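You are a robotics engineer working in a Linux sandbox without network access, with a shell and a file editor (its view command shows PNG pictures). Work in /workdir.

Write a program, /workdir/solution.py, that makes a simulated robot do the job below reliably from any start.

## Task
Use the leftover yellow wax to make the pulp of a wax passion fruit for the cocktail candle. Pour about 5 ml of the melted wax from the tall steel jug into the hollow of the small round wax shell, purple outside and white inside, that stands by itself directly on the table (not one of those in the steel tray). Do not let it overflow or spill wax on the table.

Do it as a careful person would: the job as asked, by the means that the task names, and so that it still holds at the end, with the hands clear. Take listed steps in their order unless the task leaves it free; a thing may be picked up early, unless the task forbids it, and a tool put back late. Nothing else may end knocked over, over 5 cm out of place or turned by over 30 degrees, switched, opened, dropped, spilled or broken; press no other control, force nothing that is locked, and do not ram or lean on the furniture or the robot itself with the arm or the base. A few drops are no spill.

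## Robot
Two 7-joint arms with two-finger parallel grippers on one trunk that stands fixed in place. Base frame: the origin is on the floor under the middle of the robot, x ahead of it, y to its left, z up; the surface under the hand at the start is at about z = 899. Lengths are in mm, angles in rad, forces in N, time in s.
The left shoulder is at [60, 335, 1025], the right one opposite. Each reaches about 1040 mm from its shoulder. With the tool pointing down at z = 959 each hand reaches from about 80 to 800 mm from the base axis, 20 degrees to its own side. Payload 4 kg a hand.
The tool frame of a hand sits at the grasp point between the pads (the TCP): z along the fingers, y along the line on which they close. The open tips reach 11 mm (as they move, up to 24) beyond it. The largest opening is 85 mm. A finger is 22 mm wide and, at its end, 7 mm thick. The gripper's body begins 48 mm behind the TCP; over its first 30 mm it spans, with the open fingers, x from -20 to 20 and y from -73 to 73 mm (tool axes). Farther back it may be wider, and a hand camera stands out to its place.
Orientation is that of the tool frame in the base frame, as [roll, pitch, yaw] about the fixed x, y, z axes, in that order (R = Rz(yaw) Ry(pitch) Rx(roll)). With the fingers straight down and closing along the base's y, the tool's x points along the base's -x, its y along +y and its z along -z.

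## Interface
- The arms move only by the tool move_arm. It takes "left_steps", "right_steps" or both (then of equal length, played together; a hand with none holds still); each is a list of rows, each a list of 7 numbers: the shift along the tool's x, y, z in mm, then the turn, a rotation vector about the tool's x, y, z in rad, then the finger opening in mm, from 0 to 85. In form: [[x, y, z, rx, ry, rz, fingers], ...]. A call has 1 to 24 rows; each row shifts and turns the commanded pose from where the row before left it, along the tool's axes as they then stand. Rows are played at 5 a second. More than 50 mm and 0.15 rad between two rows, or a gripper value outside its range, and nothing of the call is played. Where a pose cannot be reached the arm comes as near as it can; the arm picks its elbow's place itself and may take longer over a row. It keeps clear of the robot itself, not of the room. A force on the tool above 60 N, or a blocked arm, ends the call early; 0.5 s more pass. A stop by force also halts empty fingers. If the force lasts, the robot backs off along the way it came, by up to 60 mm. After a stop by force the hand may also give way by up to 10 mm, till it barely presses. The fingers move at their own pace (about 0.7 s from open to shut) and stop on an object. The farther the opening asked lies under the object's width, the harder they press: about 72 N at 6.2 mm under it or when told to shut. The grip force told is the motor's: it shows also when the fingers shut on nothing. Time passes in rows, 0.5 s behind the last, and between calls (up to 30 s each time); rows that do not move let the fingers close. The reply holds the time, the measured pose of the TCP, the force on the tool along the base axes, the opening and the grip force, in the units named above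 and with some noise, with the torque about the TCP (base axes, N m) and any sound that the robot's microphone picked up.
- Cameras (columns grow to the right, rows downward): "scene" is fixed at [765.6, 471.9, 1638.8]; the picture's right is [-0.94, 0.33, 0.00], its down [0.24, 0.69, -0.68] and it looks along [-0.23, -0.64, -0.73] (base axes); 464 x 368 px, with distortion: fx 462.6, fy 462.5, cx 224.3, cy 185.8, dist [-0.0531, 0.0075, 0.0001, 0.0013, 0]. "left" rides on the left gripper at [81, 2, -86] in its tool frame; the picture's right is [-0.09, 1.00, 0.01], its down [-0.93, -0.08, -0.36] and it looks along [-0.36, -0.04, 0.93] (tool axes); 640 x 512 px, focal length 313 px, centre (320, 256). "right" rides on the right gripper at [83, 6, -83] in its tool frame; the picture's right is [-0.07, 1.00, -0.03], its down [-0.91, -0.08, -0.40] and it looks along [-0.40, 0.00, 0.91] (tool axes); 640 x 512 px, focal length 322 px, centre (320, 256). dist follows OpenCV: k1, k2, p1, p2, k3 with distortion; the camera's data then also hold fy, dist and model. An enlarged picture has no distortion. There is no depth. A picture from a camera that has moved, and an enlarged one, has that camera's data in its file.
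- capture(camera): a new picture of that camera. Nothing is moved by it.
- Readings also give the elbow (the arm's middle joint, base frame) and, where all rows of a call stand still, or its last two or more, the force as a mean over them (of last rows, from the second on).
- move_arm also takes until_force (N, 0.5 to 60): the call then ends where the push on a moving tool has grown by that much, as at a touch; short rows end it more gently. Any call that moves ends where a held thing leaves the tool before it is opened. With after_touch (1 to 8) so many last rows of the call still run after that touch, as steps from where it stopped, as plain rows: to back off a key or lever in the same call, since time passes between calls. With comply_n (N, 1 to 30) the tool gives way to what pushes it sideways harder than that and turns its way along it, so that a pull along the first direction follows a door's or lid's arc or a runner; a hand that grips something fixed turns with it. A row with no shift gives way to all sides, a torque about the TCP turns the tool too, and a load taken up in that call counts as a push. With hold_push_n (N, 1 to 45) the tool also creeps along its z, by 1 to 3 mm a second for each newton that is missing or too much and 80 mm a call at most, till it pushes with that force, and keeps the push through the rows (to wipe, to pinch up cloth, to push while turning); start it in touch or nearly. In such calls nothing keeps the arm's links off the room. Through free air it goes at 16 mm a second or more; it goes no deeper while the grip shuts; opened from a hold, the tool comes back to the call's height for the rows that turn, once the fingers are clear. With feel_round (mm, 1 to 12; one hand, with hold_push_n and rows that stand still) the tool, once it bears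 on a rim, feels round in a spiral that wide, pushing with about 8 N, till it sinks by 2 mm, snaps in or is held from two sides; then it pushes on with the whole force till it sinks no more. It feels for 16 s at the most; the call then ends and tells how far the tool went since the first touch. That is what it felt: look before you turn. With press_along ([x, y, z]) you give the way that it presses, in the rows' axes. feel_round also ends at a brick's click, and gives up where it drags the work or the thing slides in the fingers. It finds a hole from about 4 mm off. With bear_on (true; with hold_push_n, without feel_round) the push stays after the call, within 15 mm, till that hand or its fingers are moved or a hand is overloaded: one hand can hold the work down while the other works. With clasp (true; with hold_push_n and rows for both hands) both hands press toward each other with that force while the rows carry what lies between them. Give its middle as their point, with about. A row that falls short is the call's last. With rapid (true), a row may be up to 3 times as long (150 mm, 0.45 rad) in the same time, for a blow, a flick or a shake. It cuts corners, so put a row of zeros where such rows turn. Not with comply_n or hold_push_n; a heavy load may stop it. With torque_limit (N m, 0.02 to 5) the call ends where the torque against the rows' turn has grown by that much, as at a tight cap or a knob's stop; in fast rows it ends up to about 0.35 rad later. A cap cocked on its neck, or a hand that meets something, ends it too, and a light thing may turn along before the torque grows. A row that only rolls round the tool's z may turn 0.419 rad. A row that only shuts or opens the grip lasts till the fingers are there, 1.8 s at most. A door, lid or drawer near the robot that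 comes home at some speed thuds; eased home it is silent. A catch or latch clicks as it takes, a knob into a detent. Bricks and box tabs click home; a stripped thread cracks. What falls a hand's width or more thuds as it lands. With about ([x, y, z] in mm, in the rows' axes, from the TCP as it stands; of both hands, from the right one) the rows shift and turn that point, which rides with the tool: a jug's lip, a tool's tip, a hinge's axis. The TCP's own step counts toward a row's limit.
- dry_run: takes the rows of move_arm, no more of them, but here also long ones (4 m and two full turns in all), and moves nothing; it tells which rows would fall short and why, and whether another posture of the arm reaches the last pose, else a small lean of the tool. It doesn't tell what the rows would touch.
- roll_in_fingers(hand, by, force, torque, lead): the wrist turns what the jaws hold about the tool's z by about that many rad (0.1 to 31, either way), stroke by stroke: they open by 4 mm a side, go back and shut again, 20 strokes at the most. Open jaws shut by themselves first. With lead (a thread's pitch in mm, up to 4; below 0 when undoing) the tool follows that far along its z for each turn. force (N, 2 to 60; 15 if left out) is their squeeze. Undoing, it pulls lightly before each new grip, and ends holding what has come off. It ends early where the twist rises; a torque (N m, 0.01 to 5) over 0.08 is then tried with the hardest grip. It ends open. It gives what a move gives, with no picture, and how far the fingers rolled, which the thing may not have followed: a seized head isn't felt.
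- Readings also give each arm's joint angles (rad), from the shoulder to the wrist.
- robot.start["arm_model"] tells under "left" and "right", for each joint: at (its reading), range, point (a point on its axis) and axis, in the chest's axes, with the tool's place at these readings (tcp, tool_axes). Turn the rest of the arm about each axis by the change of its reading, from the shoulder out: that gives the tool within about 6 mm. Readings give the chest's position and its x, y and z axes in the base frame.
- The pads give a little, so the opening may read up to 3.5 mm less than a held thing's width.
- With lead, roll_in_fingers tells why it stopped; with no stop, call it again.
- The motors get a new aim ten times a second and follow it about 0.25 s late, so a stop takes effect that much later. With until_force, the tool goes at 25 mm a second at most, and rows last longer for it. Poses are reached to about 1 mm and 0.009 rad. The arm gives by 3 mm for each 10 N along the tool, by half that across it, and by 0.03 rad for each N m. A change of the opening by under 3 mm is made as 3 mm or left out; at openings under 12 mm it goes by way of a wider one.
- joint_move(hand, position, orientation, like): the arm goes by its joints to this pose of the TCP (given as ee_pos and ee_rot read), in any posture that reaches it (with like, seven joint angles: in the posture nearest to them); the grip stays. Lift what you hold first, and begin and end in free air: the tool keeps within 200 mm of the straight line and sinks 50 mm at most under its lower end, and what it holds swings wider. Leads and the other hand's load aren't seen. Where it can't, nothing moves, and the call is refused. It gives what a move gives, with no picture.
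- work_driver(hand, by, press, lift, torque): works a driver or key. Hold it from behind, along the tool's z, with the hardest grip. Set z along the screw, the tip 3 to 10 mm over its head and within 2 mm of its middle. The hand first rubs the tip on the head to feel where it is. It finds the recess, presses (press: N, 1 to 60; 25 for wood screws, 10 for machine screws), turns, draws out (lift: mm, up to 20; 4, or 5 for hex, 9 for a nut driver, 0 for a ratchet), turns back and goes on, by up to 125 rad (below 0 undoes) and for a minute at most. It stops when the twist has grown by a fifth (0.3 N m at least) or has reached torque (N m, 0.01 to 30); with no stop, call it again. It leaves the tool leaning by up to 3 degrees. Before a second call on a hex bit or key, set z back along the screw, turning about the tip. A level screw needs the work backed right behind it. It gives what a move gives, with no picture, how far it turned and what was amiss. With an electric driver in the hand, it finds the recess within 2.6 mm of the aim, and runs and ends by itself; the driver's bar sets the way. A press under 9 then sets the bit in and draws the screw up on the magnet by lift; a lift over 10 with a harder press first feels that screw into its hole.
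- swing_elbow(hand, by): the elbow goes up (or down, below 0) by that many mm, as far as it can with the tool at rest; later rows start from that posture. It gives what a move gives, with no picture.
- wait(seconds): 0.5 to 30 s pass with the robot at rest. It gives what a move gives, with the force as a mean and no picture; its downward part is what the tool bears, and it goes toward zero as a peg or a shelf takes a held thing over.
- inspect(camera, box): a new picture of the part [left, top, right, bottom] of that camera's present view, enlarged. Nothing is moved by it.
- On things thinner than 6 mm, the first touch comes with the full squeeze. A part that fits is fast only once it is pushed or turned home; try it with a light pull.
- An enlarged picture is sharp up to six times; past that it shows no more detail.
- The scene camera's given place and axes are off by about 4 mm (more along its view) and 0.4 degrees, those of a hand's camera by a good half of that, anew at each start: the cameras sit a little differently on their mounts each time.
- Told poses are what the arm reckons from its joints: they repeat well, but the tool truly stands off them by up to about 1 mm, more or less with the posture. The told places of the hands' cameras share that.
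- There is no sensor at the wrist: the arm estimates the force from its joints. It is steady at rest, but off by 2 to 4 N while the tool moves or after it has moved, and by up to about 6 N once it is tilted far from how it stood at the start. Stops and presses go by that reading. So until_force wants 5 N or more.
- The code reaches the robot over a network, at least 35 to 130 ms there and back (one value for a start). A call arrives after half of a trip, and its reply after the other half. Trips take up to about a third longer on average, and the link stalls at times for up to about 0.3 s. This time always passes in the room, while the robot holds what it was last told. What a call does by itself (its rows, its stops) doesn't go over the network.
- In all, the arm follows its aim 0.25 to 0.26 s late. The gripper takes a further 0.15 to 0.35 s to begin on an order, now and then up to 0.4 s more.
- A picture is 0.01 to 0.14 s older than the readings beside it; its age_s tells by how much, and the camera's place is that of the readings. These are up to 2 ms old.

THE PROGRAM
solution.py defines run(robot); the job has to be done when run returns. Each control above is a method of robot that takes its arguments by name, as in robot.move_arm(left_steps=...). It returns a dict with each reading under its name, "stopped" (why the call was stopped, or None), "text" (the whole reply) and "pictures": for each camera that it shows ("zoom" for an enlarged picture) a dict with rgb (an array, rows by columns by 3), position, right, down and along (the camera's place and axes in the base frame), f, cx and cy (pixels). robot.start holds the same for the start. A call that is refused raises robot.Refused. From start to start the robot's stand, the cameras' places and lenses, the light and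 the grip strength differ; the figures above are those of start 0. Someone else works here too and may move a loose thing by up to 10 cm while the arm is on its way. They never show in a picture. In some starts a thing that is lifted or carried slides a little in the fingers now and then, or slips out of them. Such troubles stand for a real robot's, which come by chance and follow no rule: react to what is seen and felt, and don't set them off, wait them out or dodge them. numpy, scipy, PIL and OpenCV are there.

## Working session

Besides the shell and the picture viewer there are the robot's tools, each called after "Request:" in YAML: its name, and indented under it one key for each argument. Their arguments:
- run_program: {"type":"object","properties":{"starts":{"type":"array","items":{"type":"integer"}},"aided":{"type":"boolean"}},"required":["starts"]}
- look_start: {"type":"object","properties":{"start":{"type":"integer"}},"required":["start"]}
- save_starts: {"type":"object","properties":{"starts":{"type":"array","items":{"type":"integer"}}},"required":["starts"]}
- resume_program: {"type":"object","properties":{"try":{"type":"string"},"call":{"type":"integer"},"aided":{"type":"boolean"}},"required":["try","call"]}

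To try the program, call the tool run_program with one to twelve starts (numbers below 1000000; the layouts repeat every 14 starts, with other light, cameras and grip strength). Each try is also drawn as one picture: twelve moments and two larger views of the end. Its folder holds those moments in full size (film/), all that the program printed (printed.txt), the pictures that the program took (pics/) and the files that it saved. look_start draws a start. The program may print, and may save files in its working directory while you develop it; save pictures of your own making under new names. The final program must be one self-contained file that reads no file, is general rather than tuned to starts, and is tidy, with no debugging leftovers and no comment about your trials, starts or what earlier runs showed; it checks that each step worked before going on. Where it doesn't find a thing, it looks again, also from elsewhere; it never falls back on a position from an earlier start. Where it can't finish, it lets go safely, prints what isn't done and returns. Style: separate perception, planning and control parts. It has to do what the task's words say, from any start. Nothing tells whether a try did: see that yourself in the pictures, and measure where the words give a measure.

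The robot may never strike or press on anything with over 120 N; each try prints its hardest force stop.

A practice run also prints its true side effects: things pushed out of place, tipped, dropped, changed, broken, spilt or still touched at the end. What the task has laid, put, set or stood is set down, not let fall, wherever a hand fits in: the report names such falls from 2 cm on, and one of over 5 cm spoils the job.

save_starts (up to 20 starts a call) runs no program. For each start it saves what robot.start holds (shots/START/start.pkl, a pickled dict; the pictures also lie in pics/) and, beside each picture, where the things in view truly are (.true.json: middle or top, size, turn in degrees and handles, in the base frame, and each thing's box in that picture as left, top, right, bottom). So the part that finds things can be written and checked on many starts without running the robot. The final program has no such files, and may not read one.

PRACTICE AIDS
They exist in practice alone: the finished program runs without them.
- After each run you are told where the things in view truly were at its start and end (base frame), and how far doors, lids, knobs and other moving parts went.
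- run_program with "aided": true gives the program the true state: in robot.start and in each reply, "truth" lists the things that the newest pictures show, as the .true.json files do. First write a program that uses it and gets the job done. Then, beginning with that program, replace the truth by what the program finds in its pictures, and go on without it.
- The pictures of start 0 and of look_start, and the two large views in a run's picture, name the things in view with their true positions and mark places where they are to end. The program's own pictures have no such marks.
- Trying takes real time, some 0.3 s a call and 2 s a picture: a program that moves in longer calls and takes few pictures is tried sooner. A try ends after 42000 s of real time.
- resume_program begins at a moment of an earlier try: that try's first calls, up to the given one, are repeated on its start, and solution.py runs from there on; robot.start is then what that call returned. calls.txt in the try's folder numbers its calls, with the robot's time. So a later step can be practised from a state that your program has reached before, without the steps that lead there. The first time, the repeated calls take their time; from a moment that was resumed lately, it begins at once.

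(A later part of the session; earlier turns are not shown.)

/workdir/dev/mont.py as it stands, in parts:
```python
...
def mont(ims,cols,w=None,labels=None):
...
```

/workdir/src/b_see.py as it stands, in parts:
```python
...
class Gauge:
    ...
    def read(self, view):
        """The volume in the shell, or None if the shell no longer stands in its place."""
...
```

```bash
cd /workdir && cat src/c_plan.py
```

```text
# ------------------------------------------------------------------ planning

SHOULDERS = {"left": np.array([60.0, 335.0, 1025.0]), "right": np.array([60.0, -335.0, 1025.0])}
WRIST_BEHIND_TCP = 310.0
WRIST_RANGE = (245.0, 720.0)  # from the shoulder
WIDE_OPEN = 85.0

# The left hand lies level, its camera up, and pinches the strap's faces from the jug's left.
# Tipping the jug is then a roll of the wrist.
GRIP_PLACE = np.array([-94.0, 10.0, -48.0])  # deeper or higher, the inner finger may jam under the arch
GRIP_AXES = np.array([[0.0, -1.0, 0.0], [0.0, 0.0, -1.0], [1.0, 0.0, 0.0]])
GRIP_POSTURE = [0.2, 0.9, -0.4, 1.9, 0.3, -1.1, 0.2]
GRIP_OPENING = 22.0  # any wider, and the inner finger brushes the jug's wall
GRIP_LEEWAY = 9.0  # how far the strap may slide on the pads before the jug is gripped anew
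LEFT_PARKED = Pose(np.array([520.0, 220.0, 1200.0]), tilted(45 * DEG) @ GRIP_AXES)

CARRY_LIFT = 28.0
LIP_BEHIND = 7.0  # of the shell's middle, since the wax leaves the lip going forward
LIP_ABOVE = 8.0
REST_RISE = 22.0  # between doses the jug is raised and tipped back, out of the gauge's way
REST_TILT = 6 * DEG
PULSE_TILT = 1.5 * DEG
CANDLE_RADIUS = 65.0  # with the wick holder that lies across the glass


def overreach(hand, tool):
    """By how much the wrist would lie outside its range."""
    span = np.linalg.norm(tool.apply([0, 0, -WRIST_BEHIND_TCP]) - SHOULDERS[hand])
    return max(0.0, WRIST_RANGE[0] - span, span - WRIST_RANGE[1])


@dataclass
class Vantage:
    """A way for the right hand to look at a place; its angles are in degrees."""
    heading: float
    dip: float
    distance: float
    aside: float  # between the line of sight and the fingers
    roll: float = 0.0  # 0 has the camera above the fingers, 90 at their right

    def tool(self, mount, place):
        sight, left, up = tilted(self.heading * DEG, self.dip * DEG).T
        outward = np.cos(self.roll * DEG) * up - np.sin(self.roll * DEG) * left
        axes = np.column_stack([outward, np.cross(sight, outward), sight]) @ turned([0, self.aside * DEG, 0])
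        return Pose(place - sight * self.distance - axes @ mount.position, axes)

    def reachable_tool(self, mount, place):
        tool = self.tool(mount, place)
        inward = unit((SHOULDERS["right"] - tool.apply([0, 0, -WRIST_BEHIND_TCP])) * [1, 1, 0])
        return tool.shifted(1.25 * overreach("right", tool) * inward)


OVERVIEW = Vantage(20, 52, 370, 25)
OVERVIEW_POSTURE = [0.2, -0.2, -0.3, 1.9, 0.2, 0.3, -0.3]
OVER_JUG = Vantage(22, 82, 240, 38)
OVER_SHELL = Vantage(25, 84, 330, 46)
BESIDE_JUG = (Vantage(70, 50, 250, 22), Vantage(100, 50, 270, 38, 90))


def jug_search_places():
    return [np.array([x, y, TABLE_HEIGHT + JUG_HEIGHT])
            for x, y in ((700.0, -50.0), (640.0, -170.0), (760.0, 80.0), (740.0, -320.0))]


def shell_search_places(jug):
    """Places on the table round the sighted jug, first where its spout points."""
    foot = jug.place - (JUG_HEIGHT - SHELL_HEIGHT) * UP
    return [foot + 130 * level_direction(jug.heading + turn * DEG) for turn in (0, -60, 60, -120, 180)]


def grip_pose(layout):
    return layout.jug @ Pose(GRIP_PLACE * layout.size, GRIP_AXES)


def backed_off(tool, distance=65.0):
    return tool.shifted(-distance * tool.axes[:, 2])


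def opening_steps(tool):
    """Openings and poses that open the hand wide while its inner finger stays put in the handle's loop."""
    return [(opening, tool.shifted((opening - GRIP_OPENING) / 2 * tool.axes[:, 1]))
            for opening in np.linspace(GRIP_OPENING, WIDE_OPEN, 7).tolist()]


def peeling_poses(tool):
    """Poses that take the open hand's inner finger down along the strap, back up, and off it.

    The roll keeps a jug that clings to the finger flat on the table, which so strips it off.
    """
    pad, roll = np.array([0.0, -WIDE_OPEN / 2, 0.0]), turned([0, 0, -6 * DEG])
    lowered = (tool @ Pose(pad - roll @ pad, roll)).shifted(-12 * UP)
    return [lowered, tool.shifted(-3 * tool.axes[:, 1])]


def straight_path(start, end, step, turn):
    distance, angle = start.distance_to(end)
    count = int(max(1, np.ceil(distance / step), np.ceil(angle / turn)))
    return [start.towards(end, k / count) for k in range(1, count + 1)]


def eased(count):
    """Shares of a way that begins and ends slowly, so that the wax doesn't slosh."""
    return (1 - np.cos(np.pi * np.arange(1, count + 1) / count)) / 2


@dataclass
class PourPlan:
    """Poses of the jug for pouring along a heading, and the vantage for watching it."""
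    layout: Layout
    heading: float
    watch: Vantage

    def jug_by_lip(self, lip, heading, tilt, clearance):
        """The jug with its lip there, or higher if its foot needs that to clear the table."""
        size, axes = self.layout.size, tilted(heading, tilt)
        jug = Pose(lip - axes @ LIP * size, axes)
        foot = jug.apply(np.array([JUG_RADIUS, 0, -JUG_HEIGHT]) * size)
        return jug.shifted(max(0.0, self.layout.table + clearance - foot[2]) * UP)

    def pouring(self, tilt):
        lip = self.layout.shell - LIP_BEHIND * level_direction(self.heading) + LIP_ABOVE * UP
        return self.jug_by_lip(lip, self.heading, tilt, 6.0)

    def resting(self, tilt):
        lip = self.pouring(tilt).apply(LIP * self.layout.size) + REST_RISE * UP
        return self.jug_by_lip(lip, self.heading, tilt - REST_TILT, 15.0)

    def carrying(self, standing, tilt):
        """The jug's way from just over where it stood to its rest over the shell."""
        first, last = (jug.apply(LIP * self.layout.size) for jug in (standing, self.resting(tilt)))
        first[2] = last[2]
        heading = heading_of(standing.axes[:, 0])
        return [self.jug_by_lip(first + (last - first) * share, heading + wrap(self.heading - heading) * share,
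                                (tilt - REST_TILT) * share, CARRY_LIFT + (15.0 - CARRY_LIFT) * share ** 4)
                for share in (0.0, *eased(35))]

    def cost(self, mounts, candles):
        """Grows as the jug or the hand nears a candle, or an arm the end of its reach."""
        jug = self.pouring(80 * DEG)
        tool = jug @ Pose(GRIP_PLACE, GRIP_AXES)
        bodies = [(tool.apply(mounts["left"].position), 40.0), (jug.apply([0, 0, -30]), 60.0)]
        bodies += [(tool.apply([0, 0, -back]), 55.0) for back in (80, 160, 240, 320)]
        gap = min((np.linalg.norm((place - candle)[:2]) - radius - CANDLE_RADIUS
                   for place, radius in bodies for candle in candles), default=np.inf)
        return (max(0.0, 10 - gap) + 5 * overreach("left", tool)
                + 0.5 * overreach("right", self.watch.tool(mounts["right"], self.layout.shell)))


def plan_pour(layout, mounts, candles):
    """Pour ahead and to the left, so that the right hand can look in under the jug."""
    options = [(0.5 * abs(heading - 50) + abs(across - 55),
                PourPlan(layout, heading * DEG, Vantage(heading + across, 32, 360, 50, 90)))
               for heading in range(20, 76, 5) for across in (55, 50, 45)]
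    return min(options, key=lambda option: option[0] + option[1].cost(mounts, candles))[1]


class Dosing:
    """Chooses the tilt for each dose from what the last one gave."""
    WANTED = 5.0
    FIRST_TILT = 79 * DEG
    LAST_TILT = 87 * DEG
    VOLUME_PER_TILT = 13 / DEG  # how much less the jug holds as it is tipped farther
    SEEKING_STEP = 0.25 * DEG  # till the first wax shows
    LARGEST_STEP = 0.12 * DEG  # from then on

    def __init__(self):
        self.volume = 0.0
        self.likely_tilt = self.FIRST_TILT
        self.last_tilt = self.LAST_TILT
        self.caution = 0.0

    @property
    def tilt(self):
        return self.likely_tilt - self.caution

    @staticmethod
    def excess_tilt(dose):
        """How far past the beginning of the flow the jug has to go to give this dose."""
        return (max(dose, 0.04) / 1.8) ** 0.45 * DEG

    def enough(self):
        return self.volume > self.WANTED - 0.3

    def hopeless(self):
        """The jug is tipped so far that wax should have shown in the shell."""
        return self.tilt > self.last_tilt

    def doubt(self, angle):
        """A changed hold makes the tilt unsure by this angle, so the next doses stay short of it."""
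        self.caution = max(self.caution, angle)

    def record(self, volume):
        dose, self.volume = volume - self.volume, volume
        if dose > 0.25:
            self.likely_tilt, self.caution = self.tilt, 0.0
            self.last_tilt = self.tilt + 2 * DEG
        self.caution = max(0.0, self.caution - 0.1 * DEG)
        wish = np.clip((self.WANTED - volume) / 2, 0.2, 0.6)
        step = min(0.7 * (self.excess_tilt(wish) - self.excess_tilt(dose)), self.LARGEST_STEP)
        self.likely_tilt += dose / self.VOLUME_PER_TILT + (step if volume else self.SEEKING_STEP)
```

```bash
cd /workdir && cat src/b_see.py; awk 'length>120' solution.py | head; python3 -m pyflakes solution.py 2>&1 | head
```

```text
# ---------------------------------------------------------------- perception

LIGHT, WARM, PURPLE = range(3)  # channels of View.tones


class View:
    """A picture with its camera."""

    def __init__(self, picture):
        self.rgb = np.asarray(picture["rgb"], np.float32)
        self.pose = Pose(np.array(picture["position"], float),
                         np.column_stack([picture[k] for k in ("right", "down", "along")]))
        self.focal = picture["f"]
        self.centre = np.array([picture["cx"], picture["cy"]], float)
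        self.size = np.array(self.rgb.shape[1::-1])

    def project(self, points):
        local = (np.asarray(points, float) - self.pose.position) @ self.pose.axes
        return self.centre + self.focal * local[..., :2] / np.maximum(local[..., 2:], 1.0)

    def shows(self, points):
        pixels = self.project(points)
        return np.all((pixels > 2) & (pixels < self.size - 2), axis=-1)

    def pixels_per_mm(self, point):
        return self.focal / np.linalg.norm(point - self.pose.position)

    def tones(self, blur):
        """Logarithmic lightness, yellow against blue, and purple against green."""
        red, green, blue = cv2.split(cv2.GaussianBlur(self.rgb, (0, 0), blur) + 4)
        return np.log(cv2.merge([(red + green + blue) / 3, (red + green) / 2 / blue,
                                 np.sqrt(red * blue) / green]))

    def sample(self, image, points):
        """The image's values at the places where these points in space appear."""
        pixels = (self.project(points) - 0.5).astype(np.float32)
        grid = pixels.reshape(pixels.shape[0], -1, 2)
        values = cv2.remap(image, grid, None, cv2.INTER_LINEAR, borderMode=cv2.BORDER_REPLICATE)
        return values.reshape(pixels.shape[:-1] + image.shape[2:])


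class EdgeMap:
    """Tells how well curves in space lie on a picture's edges, which are widened by so many pixels."""

    def __init__(self, view, width):
        self.view = view
        dy, dx = np.gradient(view.tones(0.9)[..., :2] * np.float32([1.0, 1.5]), axis=(0, 1))
        strength = np.sqrt((dx * dx + dy * dy).sum(-1, keepdims=True)) + 1e-6
        doubled = np.dstack([(dx * dx - dy * dy).sum(-1), (2 * dx * dy).sum(-1)])
        self.field = cv2.GaussianBlur(doubled / (strength * (strength + 0.08)), (0, 0), width)
        self.field[[0, -1]] = self.field[:, [0, -1]] = 0

    def support(self, shape, pose):
        """About 0 where the outline, so placed, meets no edges of its direction, and up to 1."""
        pairs = pose.apply(shape)
        field = self.view.sample(self.field, pairs[:, 0])
        x, y = unit(np.diff(self.view.project(pairs), axis=1)[:, 0] + 1e-9).T
        return float(np.mean(field[:, 0] * (y * y - x * x) - field[:, 1] * 2 * x * y))


@dataclass
class Sighting:
    """Where one picture puts a thing, its distance judged by its usual size."""
    view: View
    place: np.ndarray
    quality: float
    heading: float = 0.0


def climb(score, start, steps):
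    """The arguments of the score's maximum nearest to the start."""
    start, steps = np.asarray(start, float), np.asarray(steps, float)
    for reach in (1.0, 0.5):
        simplex = np.vstack([np.zeros(len(start)), np.eye(len(start)) * reach])
        found = optimize.minimize(lambda x: -score(start + x * steps), simplex[0], method="Nelder-Mead",
                                  options={"initial_simplex": simplex, "xatol": 0.02, "fatol": 1e-4})
        start = start + found.x * steps
    return start


def level_grid(middle, reach, spacing):
    offsets = np.arange(-reach, reach + spacing / 2, spacing)
    x, y = np.meshgrid(offsets, offsets)
    return np.asarray(middle, float) + np.stack([x, y, np.zeros_like(x)], -1)


def ring(middle, radii):
    """Points on level circles: one row for each radius."""
    return middle + np.multiply.outer(radii, level_direction(np.arange(0, 360, 5) * DEG))


def peaks(score, window, count):
    rows, columns = np.nonzero((score == ndimage.maximum_filter(score, window)) & (score > 0))
    order = np.argsort(-score[rows, columns])[:count]
    return list(zip(rows[order], columns[order]))


def circle_candidates(view, middle, reach, radius, count):
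    """Likely middles of level circles of this radius at the height of the given middle."""
    spacing = radius / 24
    grid = level_grid(middle, reach, spacing)
    plan = view.sample(view.tones(1.0), grid)[..., :2] * np.float32([1.0, 2.0])
    dy, dx = np.gradient(cv2.GaussianBlur(plan, (0, 0), 1.0), axis=(0, 1))
    energy = ((dx * dx + dy * dy).sum(-1) + 0.04 ** 2) / np.maximum(view.shows(grid), 1e-9)
    offsets = level_grid(np.zeros(3), 1.25 * radius, spacing)
    band = np.exp(-((np.linalg.norm(offsets, axis=-1) - radius) / (0.07 * radius)) ** 2)
    doubled = 2 * np.arctan2(offsets[..., 1], offsets[..., 0])
    score = (cv2.filter2D((dx * dx - dy * dy).sum(-1) / energy, -1, band * np.cos(doubled))
             + cv2.filter2D((2 * dx * dy).sum(-1) / energy, -1, band * np.sin(doubled)))
    return [grid[peak] for peak in peaks(score, 9, count)]


def sight_axes(view, place):
    """Two directions across the line of sight to the place, and that line."""
    along = unit(place - view.pose.position)
    across = unit(np.cross(view.pose.axes[:, 1], along))
    return np.column_stack([across, np.cross(along, across), along])


def fit_standing_jug(edge_maps, place):
    """Fit an upright jug to the edges near this place, from the coarsest map to the finest."""
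    view = edge_maps[0].view
    axes = sight_axes(view, place)

    def jug(x):
        return Pose(place + axes @ x[:3], tilted(x[3]))

    def refined(edges, start, scale):
        best = climb(lambda x: edges.support(JUG_FROM_ABOVE, jug(x)), start, scale * np.array([1, 1, 4, DEG]))
        return edges.support(JUG_FROM_ABOVE, jug(best)), best

    best = np.zeros(4)
    for edges in edge_maps[:-1]:
        best[3] = max(best[3] + np.arange(0, 360, 2) * DEG,
                      key=lambda heading: edges.support(JUG_FROM_ABOVE, jug([*best[:3], heading])))
        _, best = refined(edges, best, 2.0)
    # The rim's inner edge fits nearly as well, as that of a jug a little farther off.
    quality, best = max((refined(edge_maps[-1], best - [0, 0, nearer, 0], 0.8) for nearer in (0, 4, 8)),
                        key=lambda fit: fit[0])
    return Sighting(view, jug(best).position, quality, wrap(best[3]))


def find_jug(view, middle, reach):
    """The jug whose mouth lies within reach of the middle: a spouted rim round a grey inside."""
    edge_maps = [EdgeMap(view, max(0.8, mm * view.pixels_per_mm(middle))) for mm in (2.0, 1.0, 0.5)]
    tones = view.tones(1.5)
    found = []
    for place in circle_candidates(view, middle, reach + JUG_RADIUS, JUG_RADIUS, 3):
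        sighting = fit_standing_jug(edge_maps, place)
        inside = view.sample(tones, ring(sighting.place, JUG_RADIUS * np.array([0.75, 0.88])))
        grey = np.mean((np.abs(inside[..., WARM]) < 0.4) & (np.abs(inside[..., PURPLE]) < 0.25))
        if sighting.quality > 0.25 and grey > 0.7 and abs(sighting.place[2] - middle[2]) < 45:
            found.append(sighting)
    return max(found, key=lambda s: s.quality, default=None)


def find_shell(view, middle, reach):
    """The shell within reach of the middle: a white ring with a purple edge, on bare wood."""
    spacing = max(0.25, reach / 250)
    grid = level_grid(middle, reach + 1.4 * SHELL_RADIUS, spacing)
    tones = view.tones(max(0.7, 0.4 * view.pixels_per_mm(middle)))
    whiteness = tones[..., LIGHT] - 0.7 * np.minimum(np.abs(tones[..., WARM]), 0.8)
    radii = np.linalg.norm(level_grid(np.zeros(3), spacing * round(28 / spacing), spacing), axis=-1)
    hollow, rim, table = (np.float32((radii > a) & (radii < b)) for a, b in ((10, 14), (14.6, 19), (22, 26)))
    kernel = rim / rim.sum() - 0.7 * hollow / hollow.sum() - 0.3 * table / table.sum()
    score = cv2.filter2D(view.sample(whiteness, grid), -1, kernel)
    score *= view.shows(grid) & (np.linalg.norm(grid - middle, axis=-1) < reach)
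    found = []
    for peak in peaks(score, int(SHELL_RADIUS / spacing), 40):
        place = grid[peak]
        hollow, *rim, table = view.sample(whiteness, ring(place, np.array([11.0, 16.0, 18.0, 26.0])))
        ringed = np.mean(np.max(rim, axis=0) > np.maximum(hollow, table) + 0.05)
        colours = view.sample(tones, ring(place, np.arange(16.0, 36.0)))
        white = np.median(colours[:2], axis=(0, 1))
        purple = np.percentile(colours[3:10, :, PURPLE].max(0), 70) - white[PURPLE]
        wood = np.mean((colours[-1, :, WARM] > white[WARM] + 0.2) & (colours[-1, :, PURPLE] > -0.3))
        if ringed > 0.8 and abs(white[WARM]) < 0.4 and purple > 0.03 and wood > 0.45:
            found.append(Sighting(view, place, ringed + wood))
    return max(found, key=lambda s: s.quality, default=None)


def find_candles(view, jug_place):
    """Places of the tall cocktail glasses, known by the yellow wax in their bowls."""
    spacing = 3.0
    grid = level_grid(jug_place - 30 * UP, 420, spacing)
    in_mouth = view.pose.position + (grid - view.pose.position) * (
        (jug_place[2] - view.pose.position[2]) / (grid[0, 0, 2] - view.pose.position[2]))
    yellow = ((view.sample(view.tones(1.5), grid)[..., WARM] > 1.45) & view.shows(grid)
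              & (view.sample(view.rgb[..., 0] - 0.9 * view.rgb[..., 1], grid) > 0)
              & (np.linalg.norm(in_mouth - jug_place, axis=-1) > 1.2 * JUG_RADIUS))
    labels, count = ndimage.label(ndimage.binary_opening(yellow, iterations=2))
    blobs = [grid[labels == k + 1] for k in range(count)]
    return [blob.mean(0) for blob in blobs if len(blob) * spacing ** 2 > 900]


class Layout:
    """The jug and the shell, fitted to sightings by one camera along with how that sits on its mount.

    The unknowns: the jug's place (3), the shell's x and y (2), the camera's shift (3) and
    turn (3), and how much larger than usual the jug is (1). Both things stand on one table.
    """
    SPREADS = np.array([2.3, 2.3, 3.8, 0.003, 0.003, 0.003, 0.015])

    def __init__(self, jug_sightings, shell_sightings):
        self.jug_sightings, self.shell_sightings = jug_sightings, shell_sightings
        rows = [np.hstack([np.zeros((7, 5)), np.diag(1 / self.SPREADS)])]
        values = [np.zeros(7)]
        for sightings, is_jug in ((jug_sightings, True), (shell_sightings, False)):
            for sighting in sightings:
                distance = np.linalg.norm(sighting.place - sighting.view.pose.position)
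                spreads = [0.5, 0.5, 0.006 * distance] if is_jug else [0.8, 0.8, distance]
                weights = (sight_axes(sighting.view, sighting.place) / spreads).T
                rows.append(weights @ self.effects(sighting, is_jug))
                values.append(weights @ (sighting.place + (not is_jug) * (JUG_HEIGHT - SHELL_HEIGHT) * UP))
        rows, values = np.vstack(rows), np.concatenate(values)
        self.unknowns = np.linalg.lstsq(rows, values, rcond=None)[0]
        self.misfit = np.abs(rows @ self.unknowns - values).max()
        self.size = 1 + self.unknowns[11]
        first = jug_sightings[0].heading
        self.heading = first + np.median([wrap(s.heading - first) for s in jug_sightings])
        self.jug = Pose(self.unknowns[:3], tilted(self.heading))
        self.table = self.unknowns[2] - JUG_HEIGHT * self.size
        self.shell = np.array([*self.unknowns[3:5], self.table + SHELL_HEIGHT])

    @staticmethod
    def effects(sighting, is_jug):
        """How the sighted place depends on the unknowns."""
        camera = sighting.view.pose
        ray = sighting.place - camera.position
        effects = np.zeros((3, 12))
        effects[:, 5:8] = camera.axes
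        effects[:, 8:11] = np.cross(camera.axes.T, ray).T
        if is_jug:
            effects[:, :3] = np.eye(3)
            effects[:, 11] = -ray
        else:
            effects[:, [3, 4, 2]] = np.eye(3)
            effects[2, 11] = -JUG_HEIGHT
        return effects

    def jug_place(self, sighting):
        """Where the jug truly is, by a further sighting with the same camera."""
        return sighting.place - self.effects(sighting, True)[:, 5:] @ self.unknowns[5:]


class HoldTracker:
    """Follows the jug's pose in the gripping hand's frame with that hand's camera."""
    FIRST_SPREADS = np.array([20, 20, 20, 0.3 * DEG, 0.6 * DEG, 0.8 * DEG])
    # The pads keep the strap from shifting along the tool's y and from turning about its x.
    SLIDE_SPREADS = np.array([20, 0.5, 20, 0.3 * DEG, 2 * DEG, 4 * DEG])

    def __init__(self, mount, view, hold):
        """The hold is known in this first view, which so tells how far the camera misplaces the jug."""
        self.mount, self.first_hold = mount, hold
        with_margin = (self.tool(view) @ hold).apply(JUG_FROM_ITS_LEFT[:, 0] + [10, 0, 0])
        self.shape = JUG_FROM_ITS_LEFT[view.shows(with_margin)]
        self.first_seen = self.fit(view, hold, self.FIRST_SPREADS, np.arange(-9, 10, 3))

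    def tool(self, view):
        return view.pose @ self.mount.inverse()

    def fit(self, view, near, spreads, y_shifts):
        tool = self.tool(view)

        def slid(x):
            return Pose(x[:3], turned(x[3:])) @ near

        def score(edges, x):
            return edges.support(self.shape, tool @ slid(x)) - 0.005 * np.sum((x / spreads) ** 2)

        coarse, fine = EdgeMap(view, 4.0), EdgeMap(view, 2.0)
        best = max((np.array([x, y, z, 0, 0, 0]) for x in np.arange(-15, 16, 1.5) for y in y_shifts
                    for z in np.arange(-20, 21, 2.5)), key=lambda x: score(coarse, x))
        for edges in (coarse, fine):
            best = climb(lambda x: score(edges, x), best, [1, 1, 1, DEG, DEG, DEG])
        return slid(best) if score(fine, best) > 0.25 else None

    def look(self, view):
        """The jug's pose in the hand, or None if it isn't near where it was gripped."""
        seen = self.first_seen and self.fit(view, self.first_seen, self.SLIDE_SPREADS, [0])
        return seen and seen.shifted(self.first_hold.position - self.first_seen.position)

    def slide(self, hold):
        """How far the gripped spot has moved on the jug since the first view."""
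        return np.linalg.norm(hold.inverse().position - self.first_hold.inverse().position)


class Gauge:
    """Reads how much wax the shell holds from how high it stands on the hollow's far wall."""

    def __init__(self, sighting):
        view, self.place = sighting.view, sighting.place
        sight = self.place - view.pose.position
        self.depths = np.arange(0.0, 13.0, 0.1)
        radii = np.interp(self.depths, HOLLOW_DEPTHS, HOLLOW_RADII)
        around = level_direction(heading_of(sight) + np.arange(-36, 37, 3) * DEG)
        wall = np.multiply.outer(radii, around) - self.depths[:, None, None] * UP
        in_mouth = wall + self.depths[:, None, None] * sight / sight[2]
        self.visible = (in_mouth @ sight > 0) | (np.linalg.norm(in_mouth, axis=-1) < MOUTH_RADIUS - 1.5)
        self.wall = self.place + wall
        tones = view.tones(1.5)
        far_rim = self.place + np.multiply.outer(np.arange(14.5, 17.5), around)
        self.white = np.percentile(view.sample(tones, far_rim)[..., WARM], 30)
        self.pattern = self.purple_plan(view, tones, 26.0)

    def purple_plan(self, view, tones, reach):
        return np.clip(view.sample(tones, level_grid(self.place - 6 * UP, reach, 0.5))[..., PURPLE], 0, 0.3)

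    def read(self, view):
        """The volume in the shell, or None if the shell no longer stands in its place."""
        tones = view.tones(1.5)
        match = cv2.matchTemplate(self.purple_plan(view, tones, 30.0), self.pattern, cv2.TM_CCOEFF_NORMED)
        shift = 0.5 * (np.array(np.unravel_index(match.argmax(), match.shape)) - len(match) // 2)
        if match.max() < 0.5 or np.linalg.norm(shift) > 2.5:
            return None
        wet = view.sample(tones, self.wall)[..., WARM] > self.white + 0.09
        votes = np.where(self.visible, np.where(wet, 1, -1), 0).sum(1)
        agreement = np.cumsum(votes[::-1])[::-1]
        return hollow_volume(self.depths[agreement.argmax()]) if agreement.max() > 10 else 0.0
python3.13: No module named pyflakes
```

Request:
run_program:
  starts: [212,213,214,215,216,217]

```text
start 212: the program ran to its end; ended at 204 s after 118 calls; force stops 0; side effects: none; picture: runs/039_start212/film.png
truly, at the start (base frame, mm): steel pouring jug middle [708.0, -60.0, 969.0], turned 22.0 degrees; wax fruit shell middle [808.0, 38.0, 902.0], turned -106.0 degrees; kitchen scale tare button middle [469.0, 513.0, 911.0], slid to -0.0 (shut 0.0, open 2.0); waxy teaspoon middle [593.0, -209.0, 899.0], turned -13.0 degrees; kitchen scale middle [570.0, 499.0, 901.0], turned -131.0 degrees
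truly, at the end (base frame, mm): steel pouring jug middle [708.0, -59.0, 969.0], turned 23.0 degrees; wax fruit shell middle [808.0, 38.0, 902.0], turned -106.0 degrees; waxy teaspoon middle [593.0, -209.0, 899.0], turned -13.0 degrees; cardboard wick holder middle [857.0, 257.0, 1058.0], turned -137.0 degrees; cocktail glass candle middle [854.0, 258.0, 994.0], turned -137.0 degrees; kitchen scale middle [570.0, 499.0, 901.0], turned -131.0 degrees
truly, parts that move: kitchen scale tare button slides from 0 (shut) to 2 (open) mm: -0 at the start, -0 to -0 on the way, -0 at the end; garland stem turns from 0 (shut) to 70 (open) degrees: 0 at the start, 0 to 0 on the way, 0 at the end; garland stem turns from 0 (shut) to 70 (open) degrees: -0 at the start, -0 to -0 on the way, -0 at the end; garland stem turns from 0 (shut) to 70 (open) degrees: -0 at the start, -0 to -0 on the way, -0 at the end; garland stem turns from 0 (shut) to 70 (open) degrees: 0.6 at the start, 0.6 to 0.6 on the way, 0.6 at the end; garland stem turns from 0 (shut) to 70 (open) degrees: 0 at the start, 0 to 0 on the way, 0 at the end; garland stem turns from 0 (shut) to 70 (open) degrees: -0 at the start, -0 to -0 on the way, -0 at the end; garland stem turns from 0 (shut) to 70 (open) degrees: 0.3 at the start, 0.3 to 0.3 on the way, 0.3 at the end
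Poured about 4.9 ml of wax into the shell and put the jug back.

start 213: the program ran to its end; ended at 190 s after 110 calls; force stops 0; side effects: none; picture: runs/039_start213/film.png
truly, at the start (base frame, mm): steel pouring jug middle [650.0, 13.0, 971.0], turned 20.0 degrees; wax fruit shell middle [760.0, 100.0, 904.0], turned -97.0 degrees; waxy teaspoon middle [583.0, -131.0, 901.0], turned -37.0 degrees; kitchen scale tare button middle [446.0, 496.0, 913.0], slid to -0.0 (shut 0.0, open 2.0); cardboard wick holder middle [789.0, 207.0, 1060.0], turned -123.0 degrees; cocktail glass candle middle [787.0, 208.0, 997.0], turned -123.0 degrees
truly, at the end (base frame, mm): steel pouring jug middle [650.0, 13.0, 971.0], turned 22.0 degrees; wax fruit shell middle [760.0, 100.0, 905.0], turned -97.0 degrees; cardboard wick holder middle [789.0, 207.0, 1060.0], turned -123.0 degrees; cocktail glass candle middle [787.0, 208.0, 997.0], turned -123.0 degrees; waxy teaspoon middle [583.0, -131.0, 901.0], turned -37.0 degrees; kitchen scale tare button middle [446.0, 496.0, 913.0], slid to -0.0 (shut 0.0, open 2.0)
truly, parts that move: kitchen scale tare button slides from 0 (shut) to 2 (open) mm: -0 at the start, -0 to -0 on the way, -0 at the end; garland stem turns from 0 (shut) to 70 (open) degrees: 0 at the start, 0 to 0 on the way, 0 at the end; garland stem turns from 0 (shut) to 70 (open) degrees: 0.2 at the start, 0.2 to 0.2 on the way, 0.2 at the end; garland stem turns from 0 (shut) to 70 (open) degrees: 0 at the start, 0 to 0 on the way, 0 at the end; garland stem turns from 0 (shut) to 70 (open) degrees: 0 at the start, 0 to 0 on the way, 0 at the end; garland stem turns from 0 (shut) to 70 (open) degrees: 0.5 at the start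, 0.5 to 0.5 on the way, 0.5 at the end; garland stem turns from 0 (shut) to 70 (open) degrees: 0.6 at the start, 0.6 to 0.6 on the way, 0.6 at the end; garland stem turns from 0 (shut) to 70 (open) degrees: 0 at the start, 0 to 0 on the way, 0 at the end
Poured about 4.9 ml of wax into the shell and put the jug back.

start 214: the program ran to its end; ended at 201 s after 114 calls; force stops 0; side effects: none; picture: runs/039_start214/film.png
truly, at the start (base frame, mm): steel pouring jug middle [666.0, -97.0, 985.0], turned 29.0 degrees; wax fruit shell middle [783.0, -7.0, 918.0], turned -94.0 degrees; waxy teaspoon middle [513.0, -222.0, 913.0], turned 16.0 degrees; kitchen scale tare button middle [623.0, 364.0, 926.0], slid to -0.0 (shut 0.0, open 2.0); cardboard wick holder middle [797.0, 134.0, 1073.0], turned -112.0 degrees; trivet middle [570.0, -544.0, 916.0], turned -54.0 degrees; cocktail glass candle middle [794.0, 134.0, 1010.0], turned -112.0 degrees
truly, at the end (base frame, mm): steel pouring jug middle [666.0, -97.0, 985.0], turned 29.0 degrees; wax fruit shell middle [783.0, -7.0, 918.0], turned -94.0 degrees; cardboard wick holder middle [797.0, 134.0, 1073.0], turned -112.0 degrees; kitchen scale tare button middle [623.0, 364.0, 926.0], slid to -0.0 (shut 0.0, open 2.0); cocktail glass candle middle [794.0, 134.0, 1010.0], turned -112.0 degrees; waxy teaspoon middle [513.0, -222.0, 913.0], turned 16.0 degrees; kitchen scale middle [650.0, 463.0, 916.0], turned -48.0 degrees
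truly, parts that move: kitchen scale tare button slides from 0 (shut) to 2 (open) mm: -0 at the start, -0 to -0 on the way, -0 at the end; garland stem turns from 0 (shut) to 70 (open) degrees: -0 at the start, -0 to -0 on the way, -0 at the end; garland stem turns from 0 (shut) to 70 (open) degrees: 0.1 at the start, 0.1 to 0.1 on the way, 0.1 at the end; garland stem turns from 0 (shut) to 70 (open) degrees: 0 at the start, 0 to 0 on the way, 0 at the end; garland stem turns from 0 (shut) to 70 (open) degrees: -0 at the start, -0 to -0 on the way, -0 at the end; garland stem turns from 0 (shut) to 70 (open) degrees: 0.6 at the start, 0.6 to 0.6 on the way, 0.6 at the end; garland stem turns from 0 (shut) to 70 (open) degrees: 0.4 at the start, 0.4 to 0.4 on the way, 0.4 at the end; garland stem turns from 0 (shut) to 70 (open) degrees: 0 at the start, 0 to 0 on the way, 0 at the end
Poured about 5.2 ml of wax into the shell and put the jug back.

start 215: the program ran to its end; ended at 305 s after 172 calls; force stops 0; side effects: none; picture: runs/039_start215/film.png
truly, at the start (base frame, mm): steel pouring jug middle [741.0, -45.0, 973.0], turned 38.0 degrees; wax fruit shell middle [833.0, 37.0, 906.0], turned -75.0 degrees; kitchen scale tare button middle [550.0, 430.0, 915.0], slid to -0.0 (shut 0.0, open 2.0); kitchen scale middle [631.0, 492.0, 905.0], turned -85.0 degrees
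truly, at the end (base frame, mm): steel pouring jug middle [740.0, -46.0, 973.0], turned 38.0 degrees; wax fruit shell middle [833.0, 37.0, 906.0], turned -75.0 degrees; kitchen scale tare button middle [550.0, 430.0, 915.0], slid to -0.0 (shut 0.0, open 2.0); waxy teaspoon middle [683.0, -198.0, 902.0], turned 28.0 degrees; kitchen scale middle [631.0, 492.0, 905.0], turned -85.0 degrees; cardboard wick holder middle [925.0, 173.0, 1062.0], turned -51.0 degrees; cocktail glass candle middle [924.0, 171.0, 998.0], turned -51.0 degrees
truly, parts that move: kitchen scale tare button slides from 0 (shut) to 2 (open) mm: -0 at the start, -0 to -0 on the way, -0 at the end; garland stem turns from 0 (shut) to 70 (open) degrees: 0 at the start, 0 to 0 on the way, 0 at the end; garland stem turns from 0 (shut) to 70 (open) degrees: 0.1 at the start, 0.1 to 0.1 on the way, 0.1 at the end; garland stem turns from 0 (shut) to 70 (open) degrees: 0 at the start, 0 to 0 on the way, 0 at the end; garland stem turns from 0 (shut) to 70 (open) degrees: -0 at the start, -0 to -0 on the way, -0 at the end; garland stem turns from 0 (shut) to 70 (open) degrees: 0.4 at the start, 0.4 to 0.4 on the way, 0.4 at the end; garland stem turns from 0 (shut) to 70 (open) degrees: 0.6 at the start, 0.6 to 0.6 on the way, 0.6 at the end; garland stem turns from 0 (shut) to 70 (open) degrees: 0 at the start, 0 to 0 on the way, 0 at the end
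Beginning again: the jug has slid too far in the fingers.
Poured about 5.1 ml of wax into the shell and put the jug back.

start 216: the program ran to its end; ended at 206 s after 112 calls; force stops 0; side effects: none; picture: runs/039_start216/film.png
truly, at the start (base frame, mm): steel pouring jug middle [725.0, -168.0, 968.0], turned 38.0 degrees; wax fruit shell middle [818.0, -89.0, 901.0], turned -78.0 degrees; waxy teaspoon middle [574.0, -309.0, 897.0], turned -53.0 degrees
truly, at the end (base frame, mm): steel pouring jug middle [725.0, -168.0, 968.0], turned 38.0 degrees; wax fruit shell middle [818.0, -89.0, 901.0], turned -78.0 degrees; waxy teaspoon middle [574.0, -309.0, 897.0], turned -53.0 degrees; kitchen scale middle [690.0, 411.0, 899.0], turned -95.0 degrees; cardboard wick holder middle [874.0, 31.0, 1057.0], turned -48.0 degrees; cocktail glass candle middle [873.0, 29.0, 993.0], turned -48.0 degrees
truly, parts that move: kitchen scale tare button slides from 0 (shut) to 2 (open) mm: -0 at the start, -0 to -0 on the way, -0 at the end; garland stem turns from 0 (shut) to 70 (open) degrees: 0 at the start, 0 to 0 on the way, 0 at the end; garland stem turns from 0 (shut) to 70 (open) degrees: 0.1 at the start, 0.1 to 0.1 on the way, 0.1 at the end; garland stem turns from 0 (shut) to 70 (open) degrees: 0 at the start, 0 to 0 on the way, 0 at the end; garland stem turns from 0 (shut) to 70 (open) degrees: 0 at the start, 0 to 0 on the way, 0 at the end; garland stem turns from 0 (shut) to 70 (open) degrees: 0.4 at the start, 0.4 to 0.4 on the way, 0.4 at the end; garland stem turns from 0 (shut) to 70 (open) degrees: 0.6 at the start, 0.6 to 0.6 on the way, 0.6 at the end; garland stem turns from 0 (shut) to 70 (open) degrees: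 0 at the start, 0 to 0 on the way, 0 at the end
Poured about 4.9 ml of wax into the shell and put the jug back.

start 217: the program ran to its end; ended at 249 s after 147 calls; force stops 0; side effects: none; picture: runs/039_start217/film.png
truly, at the start (base frame, mm): steel pouring jug middle [675.0, -77.0, 975.0], turned 19.0 degrees; wax fruit shell middle [769.0, -6.0, 908.0], turned -95.0 degrees; kitchen scale tare button middle [514.0, 412.0, 917.0], slid to -0.0 (shut 0.0, open 2.0); cardboard wick holder middle [813.0, 104.0, 1064.0], turned -135.0 degrees; cocktail glass candle middle [811.0, 105.0, 1001.0], turned -135.0 degrees; kitchen scale middle [606.0, 457.0, 907.0], turned -97.0 degrees; waxy teaspoon middle [632.0, -291.0, 905.0], turned -36.0 degrees
truly, at the end (base frame, mm): steel pouring jug middle [673.0, -78.0, 975.0], turned 19.0 degrees; wax fruit shell middle [769.0, -6.0, 908.0], turned -95.0 degrees; kitchen scale tare button middle [514.0, 412.0, 917.0], slid to -0.0 (shut 0.0, open 2.0); cardboard wick holder middle [813.0, 104.0, 1064.0], turned -135.0 degrees; cocktail glass candle middle [811.0, 105.0, 1001.0], turned -135.0 degrees; kitchen scale middle [606.0, 457.0, 907.0], turned -97.0 degrees; waxy teaspoon middle [632.0, -291.0, 905.0], turned -36.0 degrees
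truly, parts that move: kitchen scale tare button slides from 0 (shut) to 2 (open) mm: -0 at the start, -0 to -0 on the way, -0 at the end; garland stem turns from 0 (shut) to 70 (open) degrees: 0 at the start, 0 to 0 on the way, 0 at the end; garland stem turns from 0 (shut) to 70 (open) degrees: 0.1 at the start, 0.1 to 0.1 on the way, 0.1 at the end; garland stem turns from 0 (shut) to 70 (open) degrees: 0 at the start, 0 to 0 on the way, 0 at the end; garland stem turns from 0 (shut) to 70 (open) degrees: 0 at the start, 0 to 0 on the way, 0 at the end; garland stem turns from 0 (shut) to 70 (open) degrees: 0.5 at the start, 0.5 to 0.5 on the way, 0.5 at the end; garland stem turns from 0 (shut) to 70 (open) degrees: 0.6 at the start, 0.6 to 0.6 on the way, 0.6 at the end; garland stem turns from 0 (shut) to 70 (open) degrees: 0 at the start, 0 to 0 on the way, 0 at the end
Poured about 4.7 ml of wax into the shell and put the jug back.
```

```bash
cd /workdir && ls runs/039_start212 runs/039_start212/film; ls runs/039_start212/pics | tail -15; tail -32 runs/039_start212/calls.txt | cut -c1-110; cat dev/mont.py
```

```text
runs/039_start212:
calls.txt
film
film.png
pics
printed.txt
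solution.py

runs/039_start212/film:
00_0s.png
01_27s.png
02_47s.png
03_58s.png
04_73s.png
05_90s.png
06_103s.png
07_121s.png
08_139s.png
09_157s.png
10_186s.png
11_204s.png
111_zoom.png
113_zoom.json
113_zoom.png
114_zoom.json
114_zoom.png
119_left.json
119_left.png
121_left.json
121_left.png
135_zoom.json
135_zoom.png
137_zoom.json
137_zoom.png
143_right.json
143_right.png
87 151.0 s capture
88 152.9 s move_arm
89 156.9 s move_arm
90 156.9 s inspect
91 159.0 s wait
92 159.1 s inspect
93 159.1 s inspect
94 160.7 s move_arm
95 166.2 s move_arm
96 168.9 s move_arm
97 169.0 s capture
98 170.9 s move_arm
99 170.9 s capture
100 172.8 s move_arm
101 174.8 s move_arm
102 176.3 s move_arm
103 177.9 s move_arm
104 179.5 s move_arm
105 181.0 s move_arm
106 182.6 s move_arm
107 184.2 s move_arm
108 186.1 s move_arm
109 188.1 s move_arm
110 190.6 s move_arm
111 190.7 s inspect
112 193.2 s move_arm
113 193.3 s inspect
114 196.1 s move_arm
115 198.4 s move_arm
116 201.4 s move_arm
117 204.4 s move_arm
118 204.4 s capture
import sys,cv2,numpy as np,os
def mont(ims,cols,w=None,labels=None):
    if w: ims=[cv2.resize(i,(w,int(i.shape[0]*w/i.shape[1])),interpolation=cv2.INTER_AREA if w<i.shape[1] else cv2.INTER_CUBIC) for i in ims]
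    H=max(i.shape[0] for i in ims); W=max(i.shape[1] for i in ims)
    rows=(len(ims)+cols-1)//cols
    out=np.zeros((rows*H,cols*W,3),np.uint8)
    for k,i in enumerate(ims):
        out[k//cols*H:k//cols*H+i.shape[0],k%cols*W:k%cols*W+i.shape[1]]=i
        if labels: cv2.putText(out,labels[k],(k%cols*W+3,k//cols*H+14),0,0.45,(0,0,255),1)
    return out
if __name__=='__main__':
    out,cols,w=sys.argv[1],int(sys.argv[2]),int(sys.argv[3]); fs=sys.argv[4:]
    cv2.imwrite(out,mont([cv2.imread(f) for f in fs],cols,w,[os.path.basename(f)[:-4] for f in fs]))
```

View /workdir/runs/039_start215/film.png

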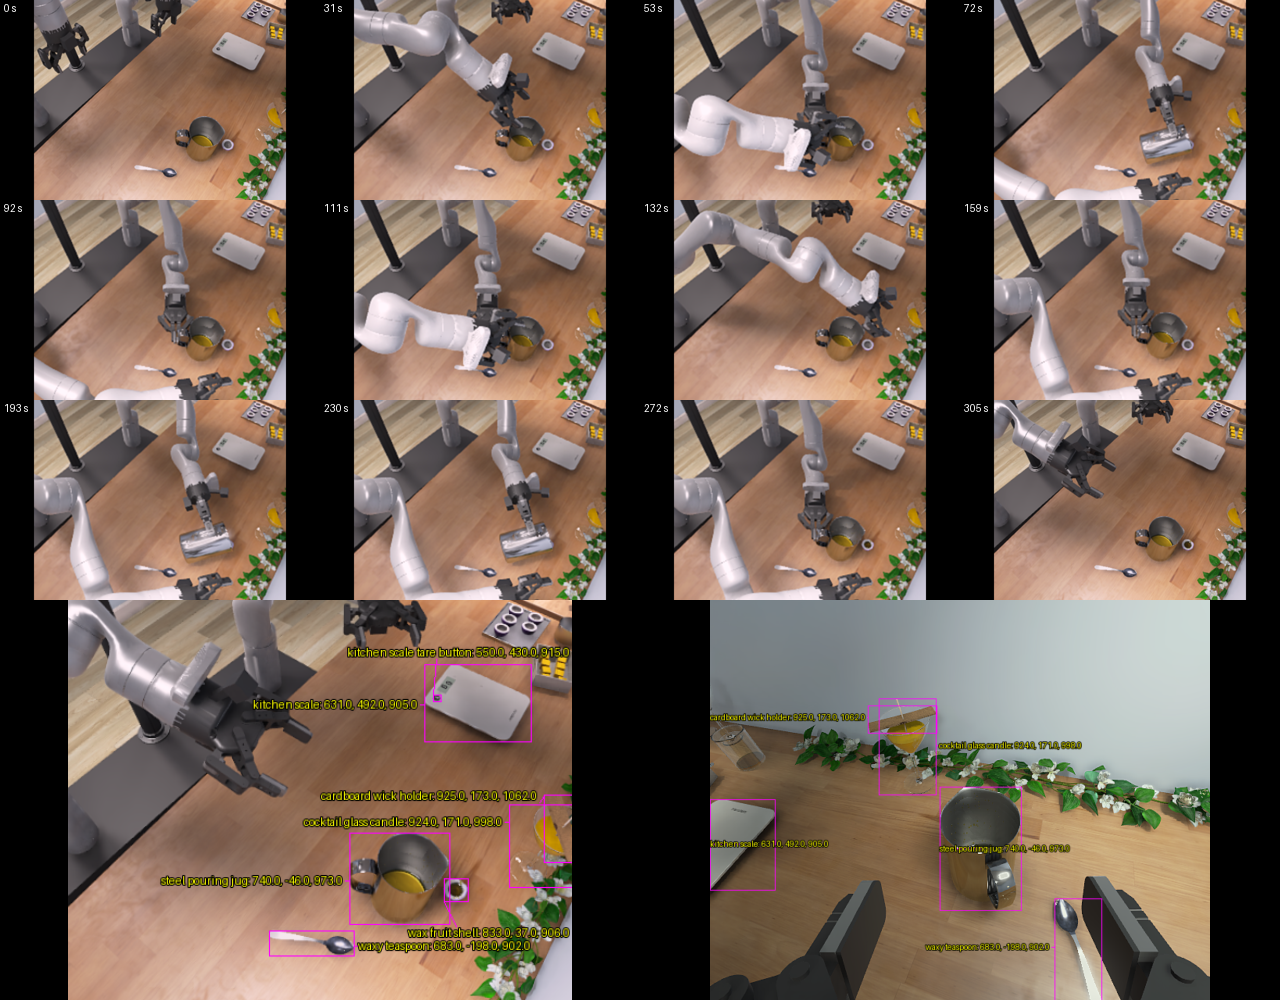

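```bash
cd /workdir && cat > dev/lastz.py <<'E'
import sys,glob,cv2,os,re
sys.path.insert(0,'dev')
from mont import mont
ims=[];names=[]
for d in sys.argv[1:]:
    z=sorted(glob.glob(d+'/pics/*_zoom.png'),key=lambda f:int(os.path.basename(f).split('_')[0]))
    im=cv2.imread(z[-3]); ims.append(im)
    v=re.findall(r'about ([\d.]+)',open(d+'/printed.txt').read())
    names.append(d.split('start')[-1]+' '+(v[-1] if v else '?'))
cv2.imwrite('view/a.png',mont(ims,3 if len(ims)<=6 else 4,420 if len(ims)<=6 else 330,names))
E
python3 dev/lastz.py runs/039_*
```

```text
(no output)
```

View /workdir/view/a.png

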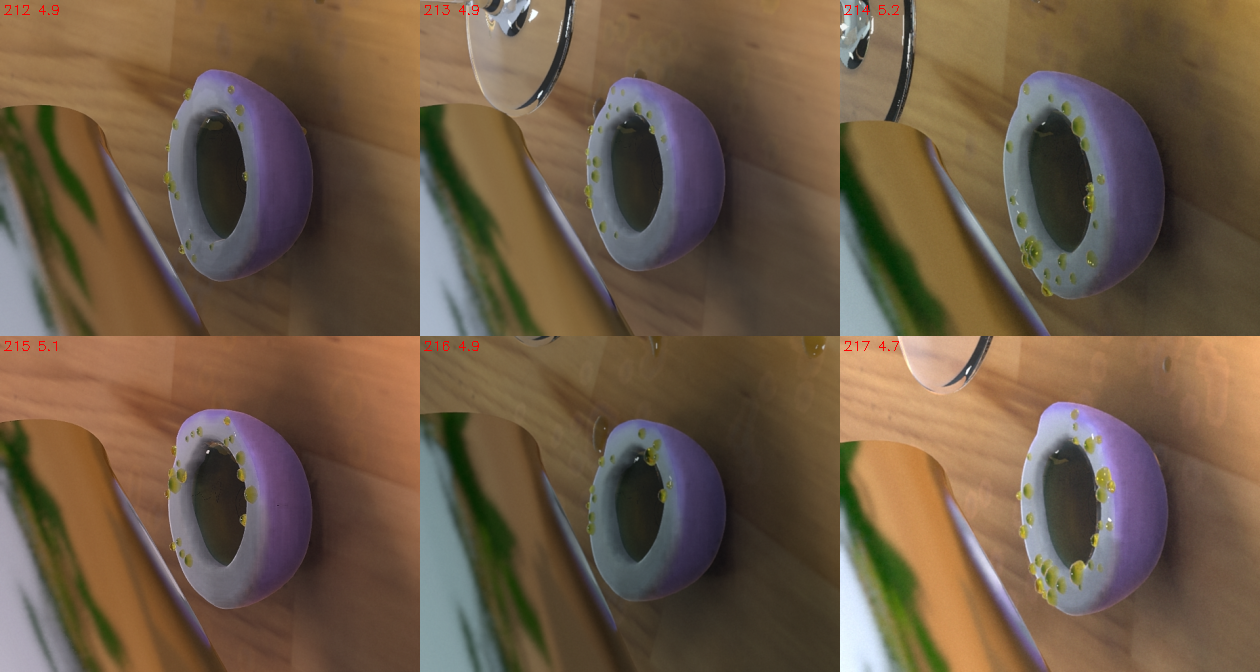

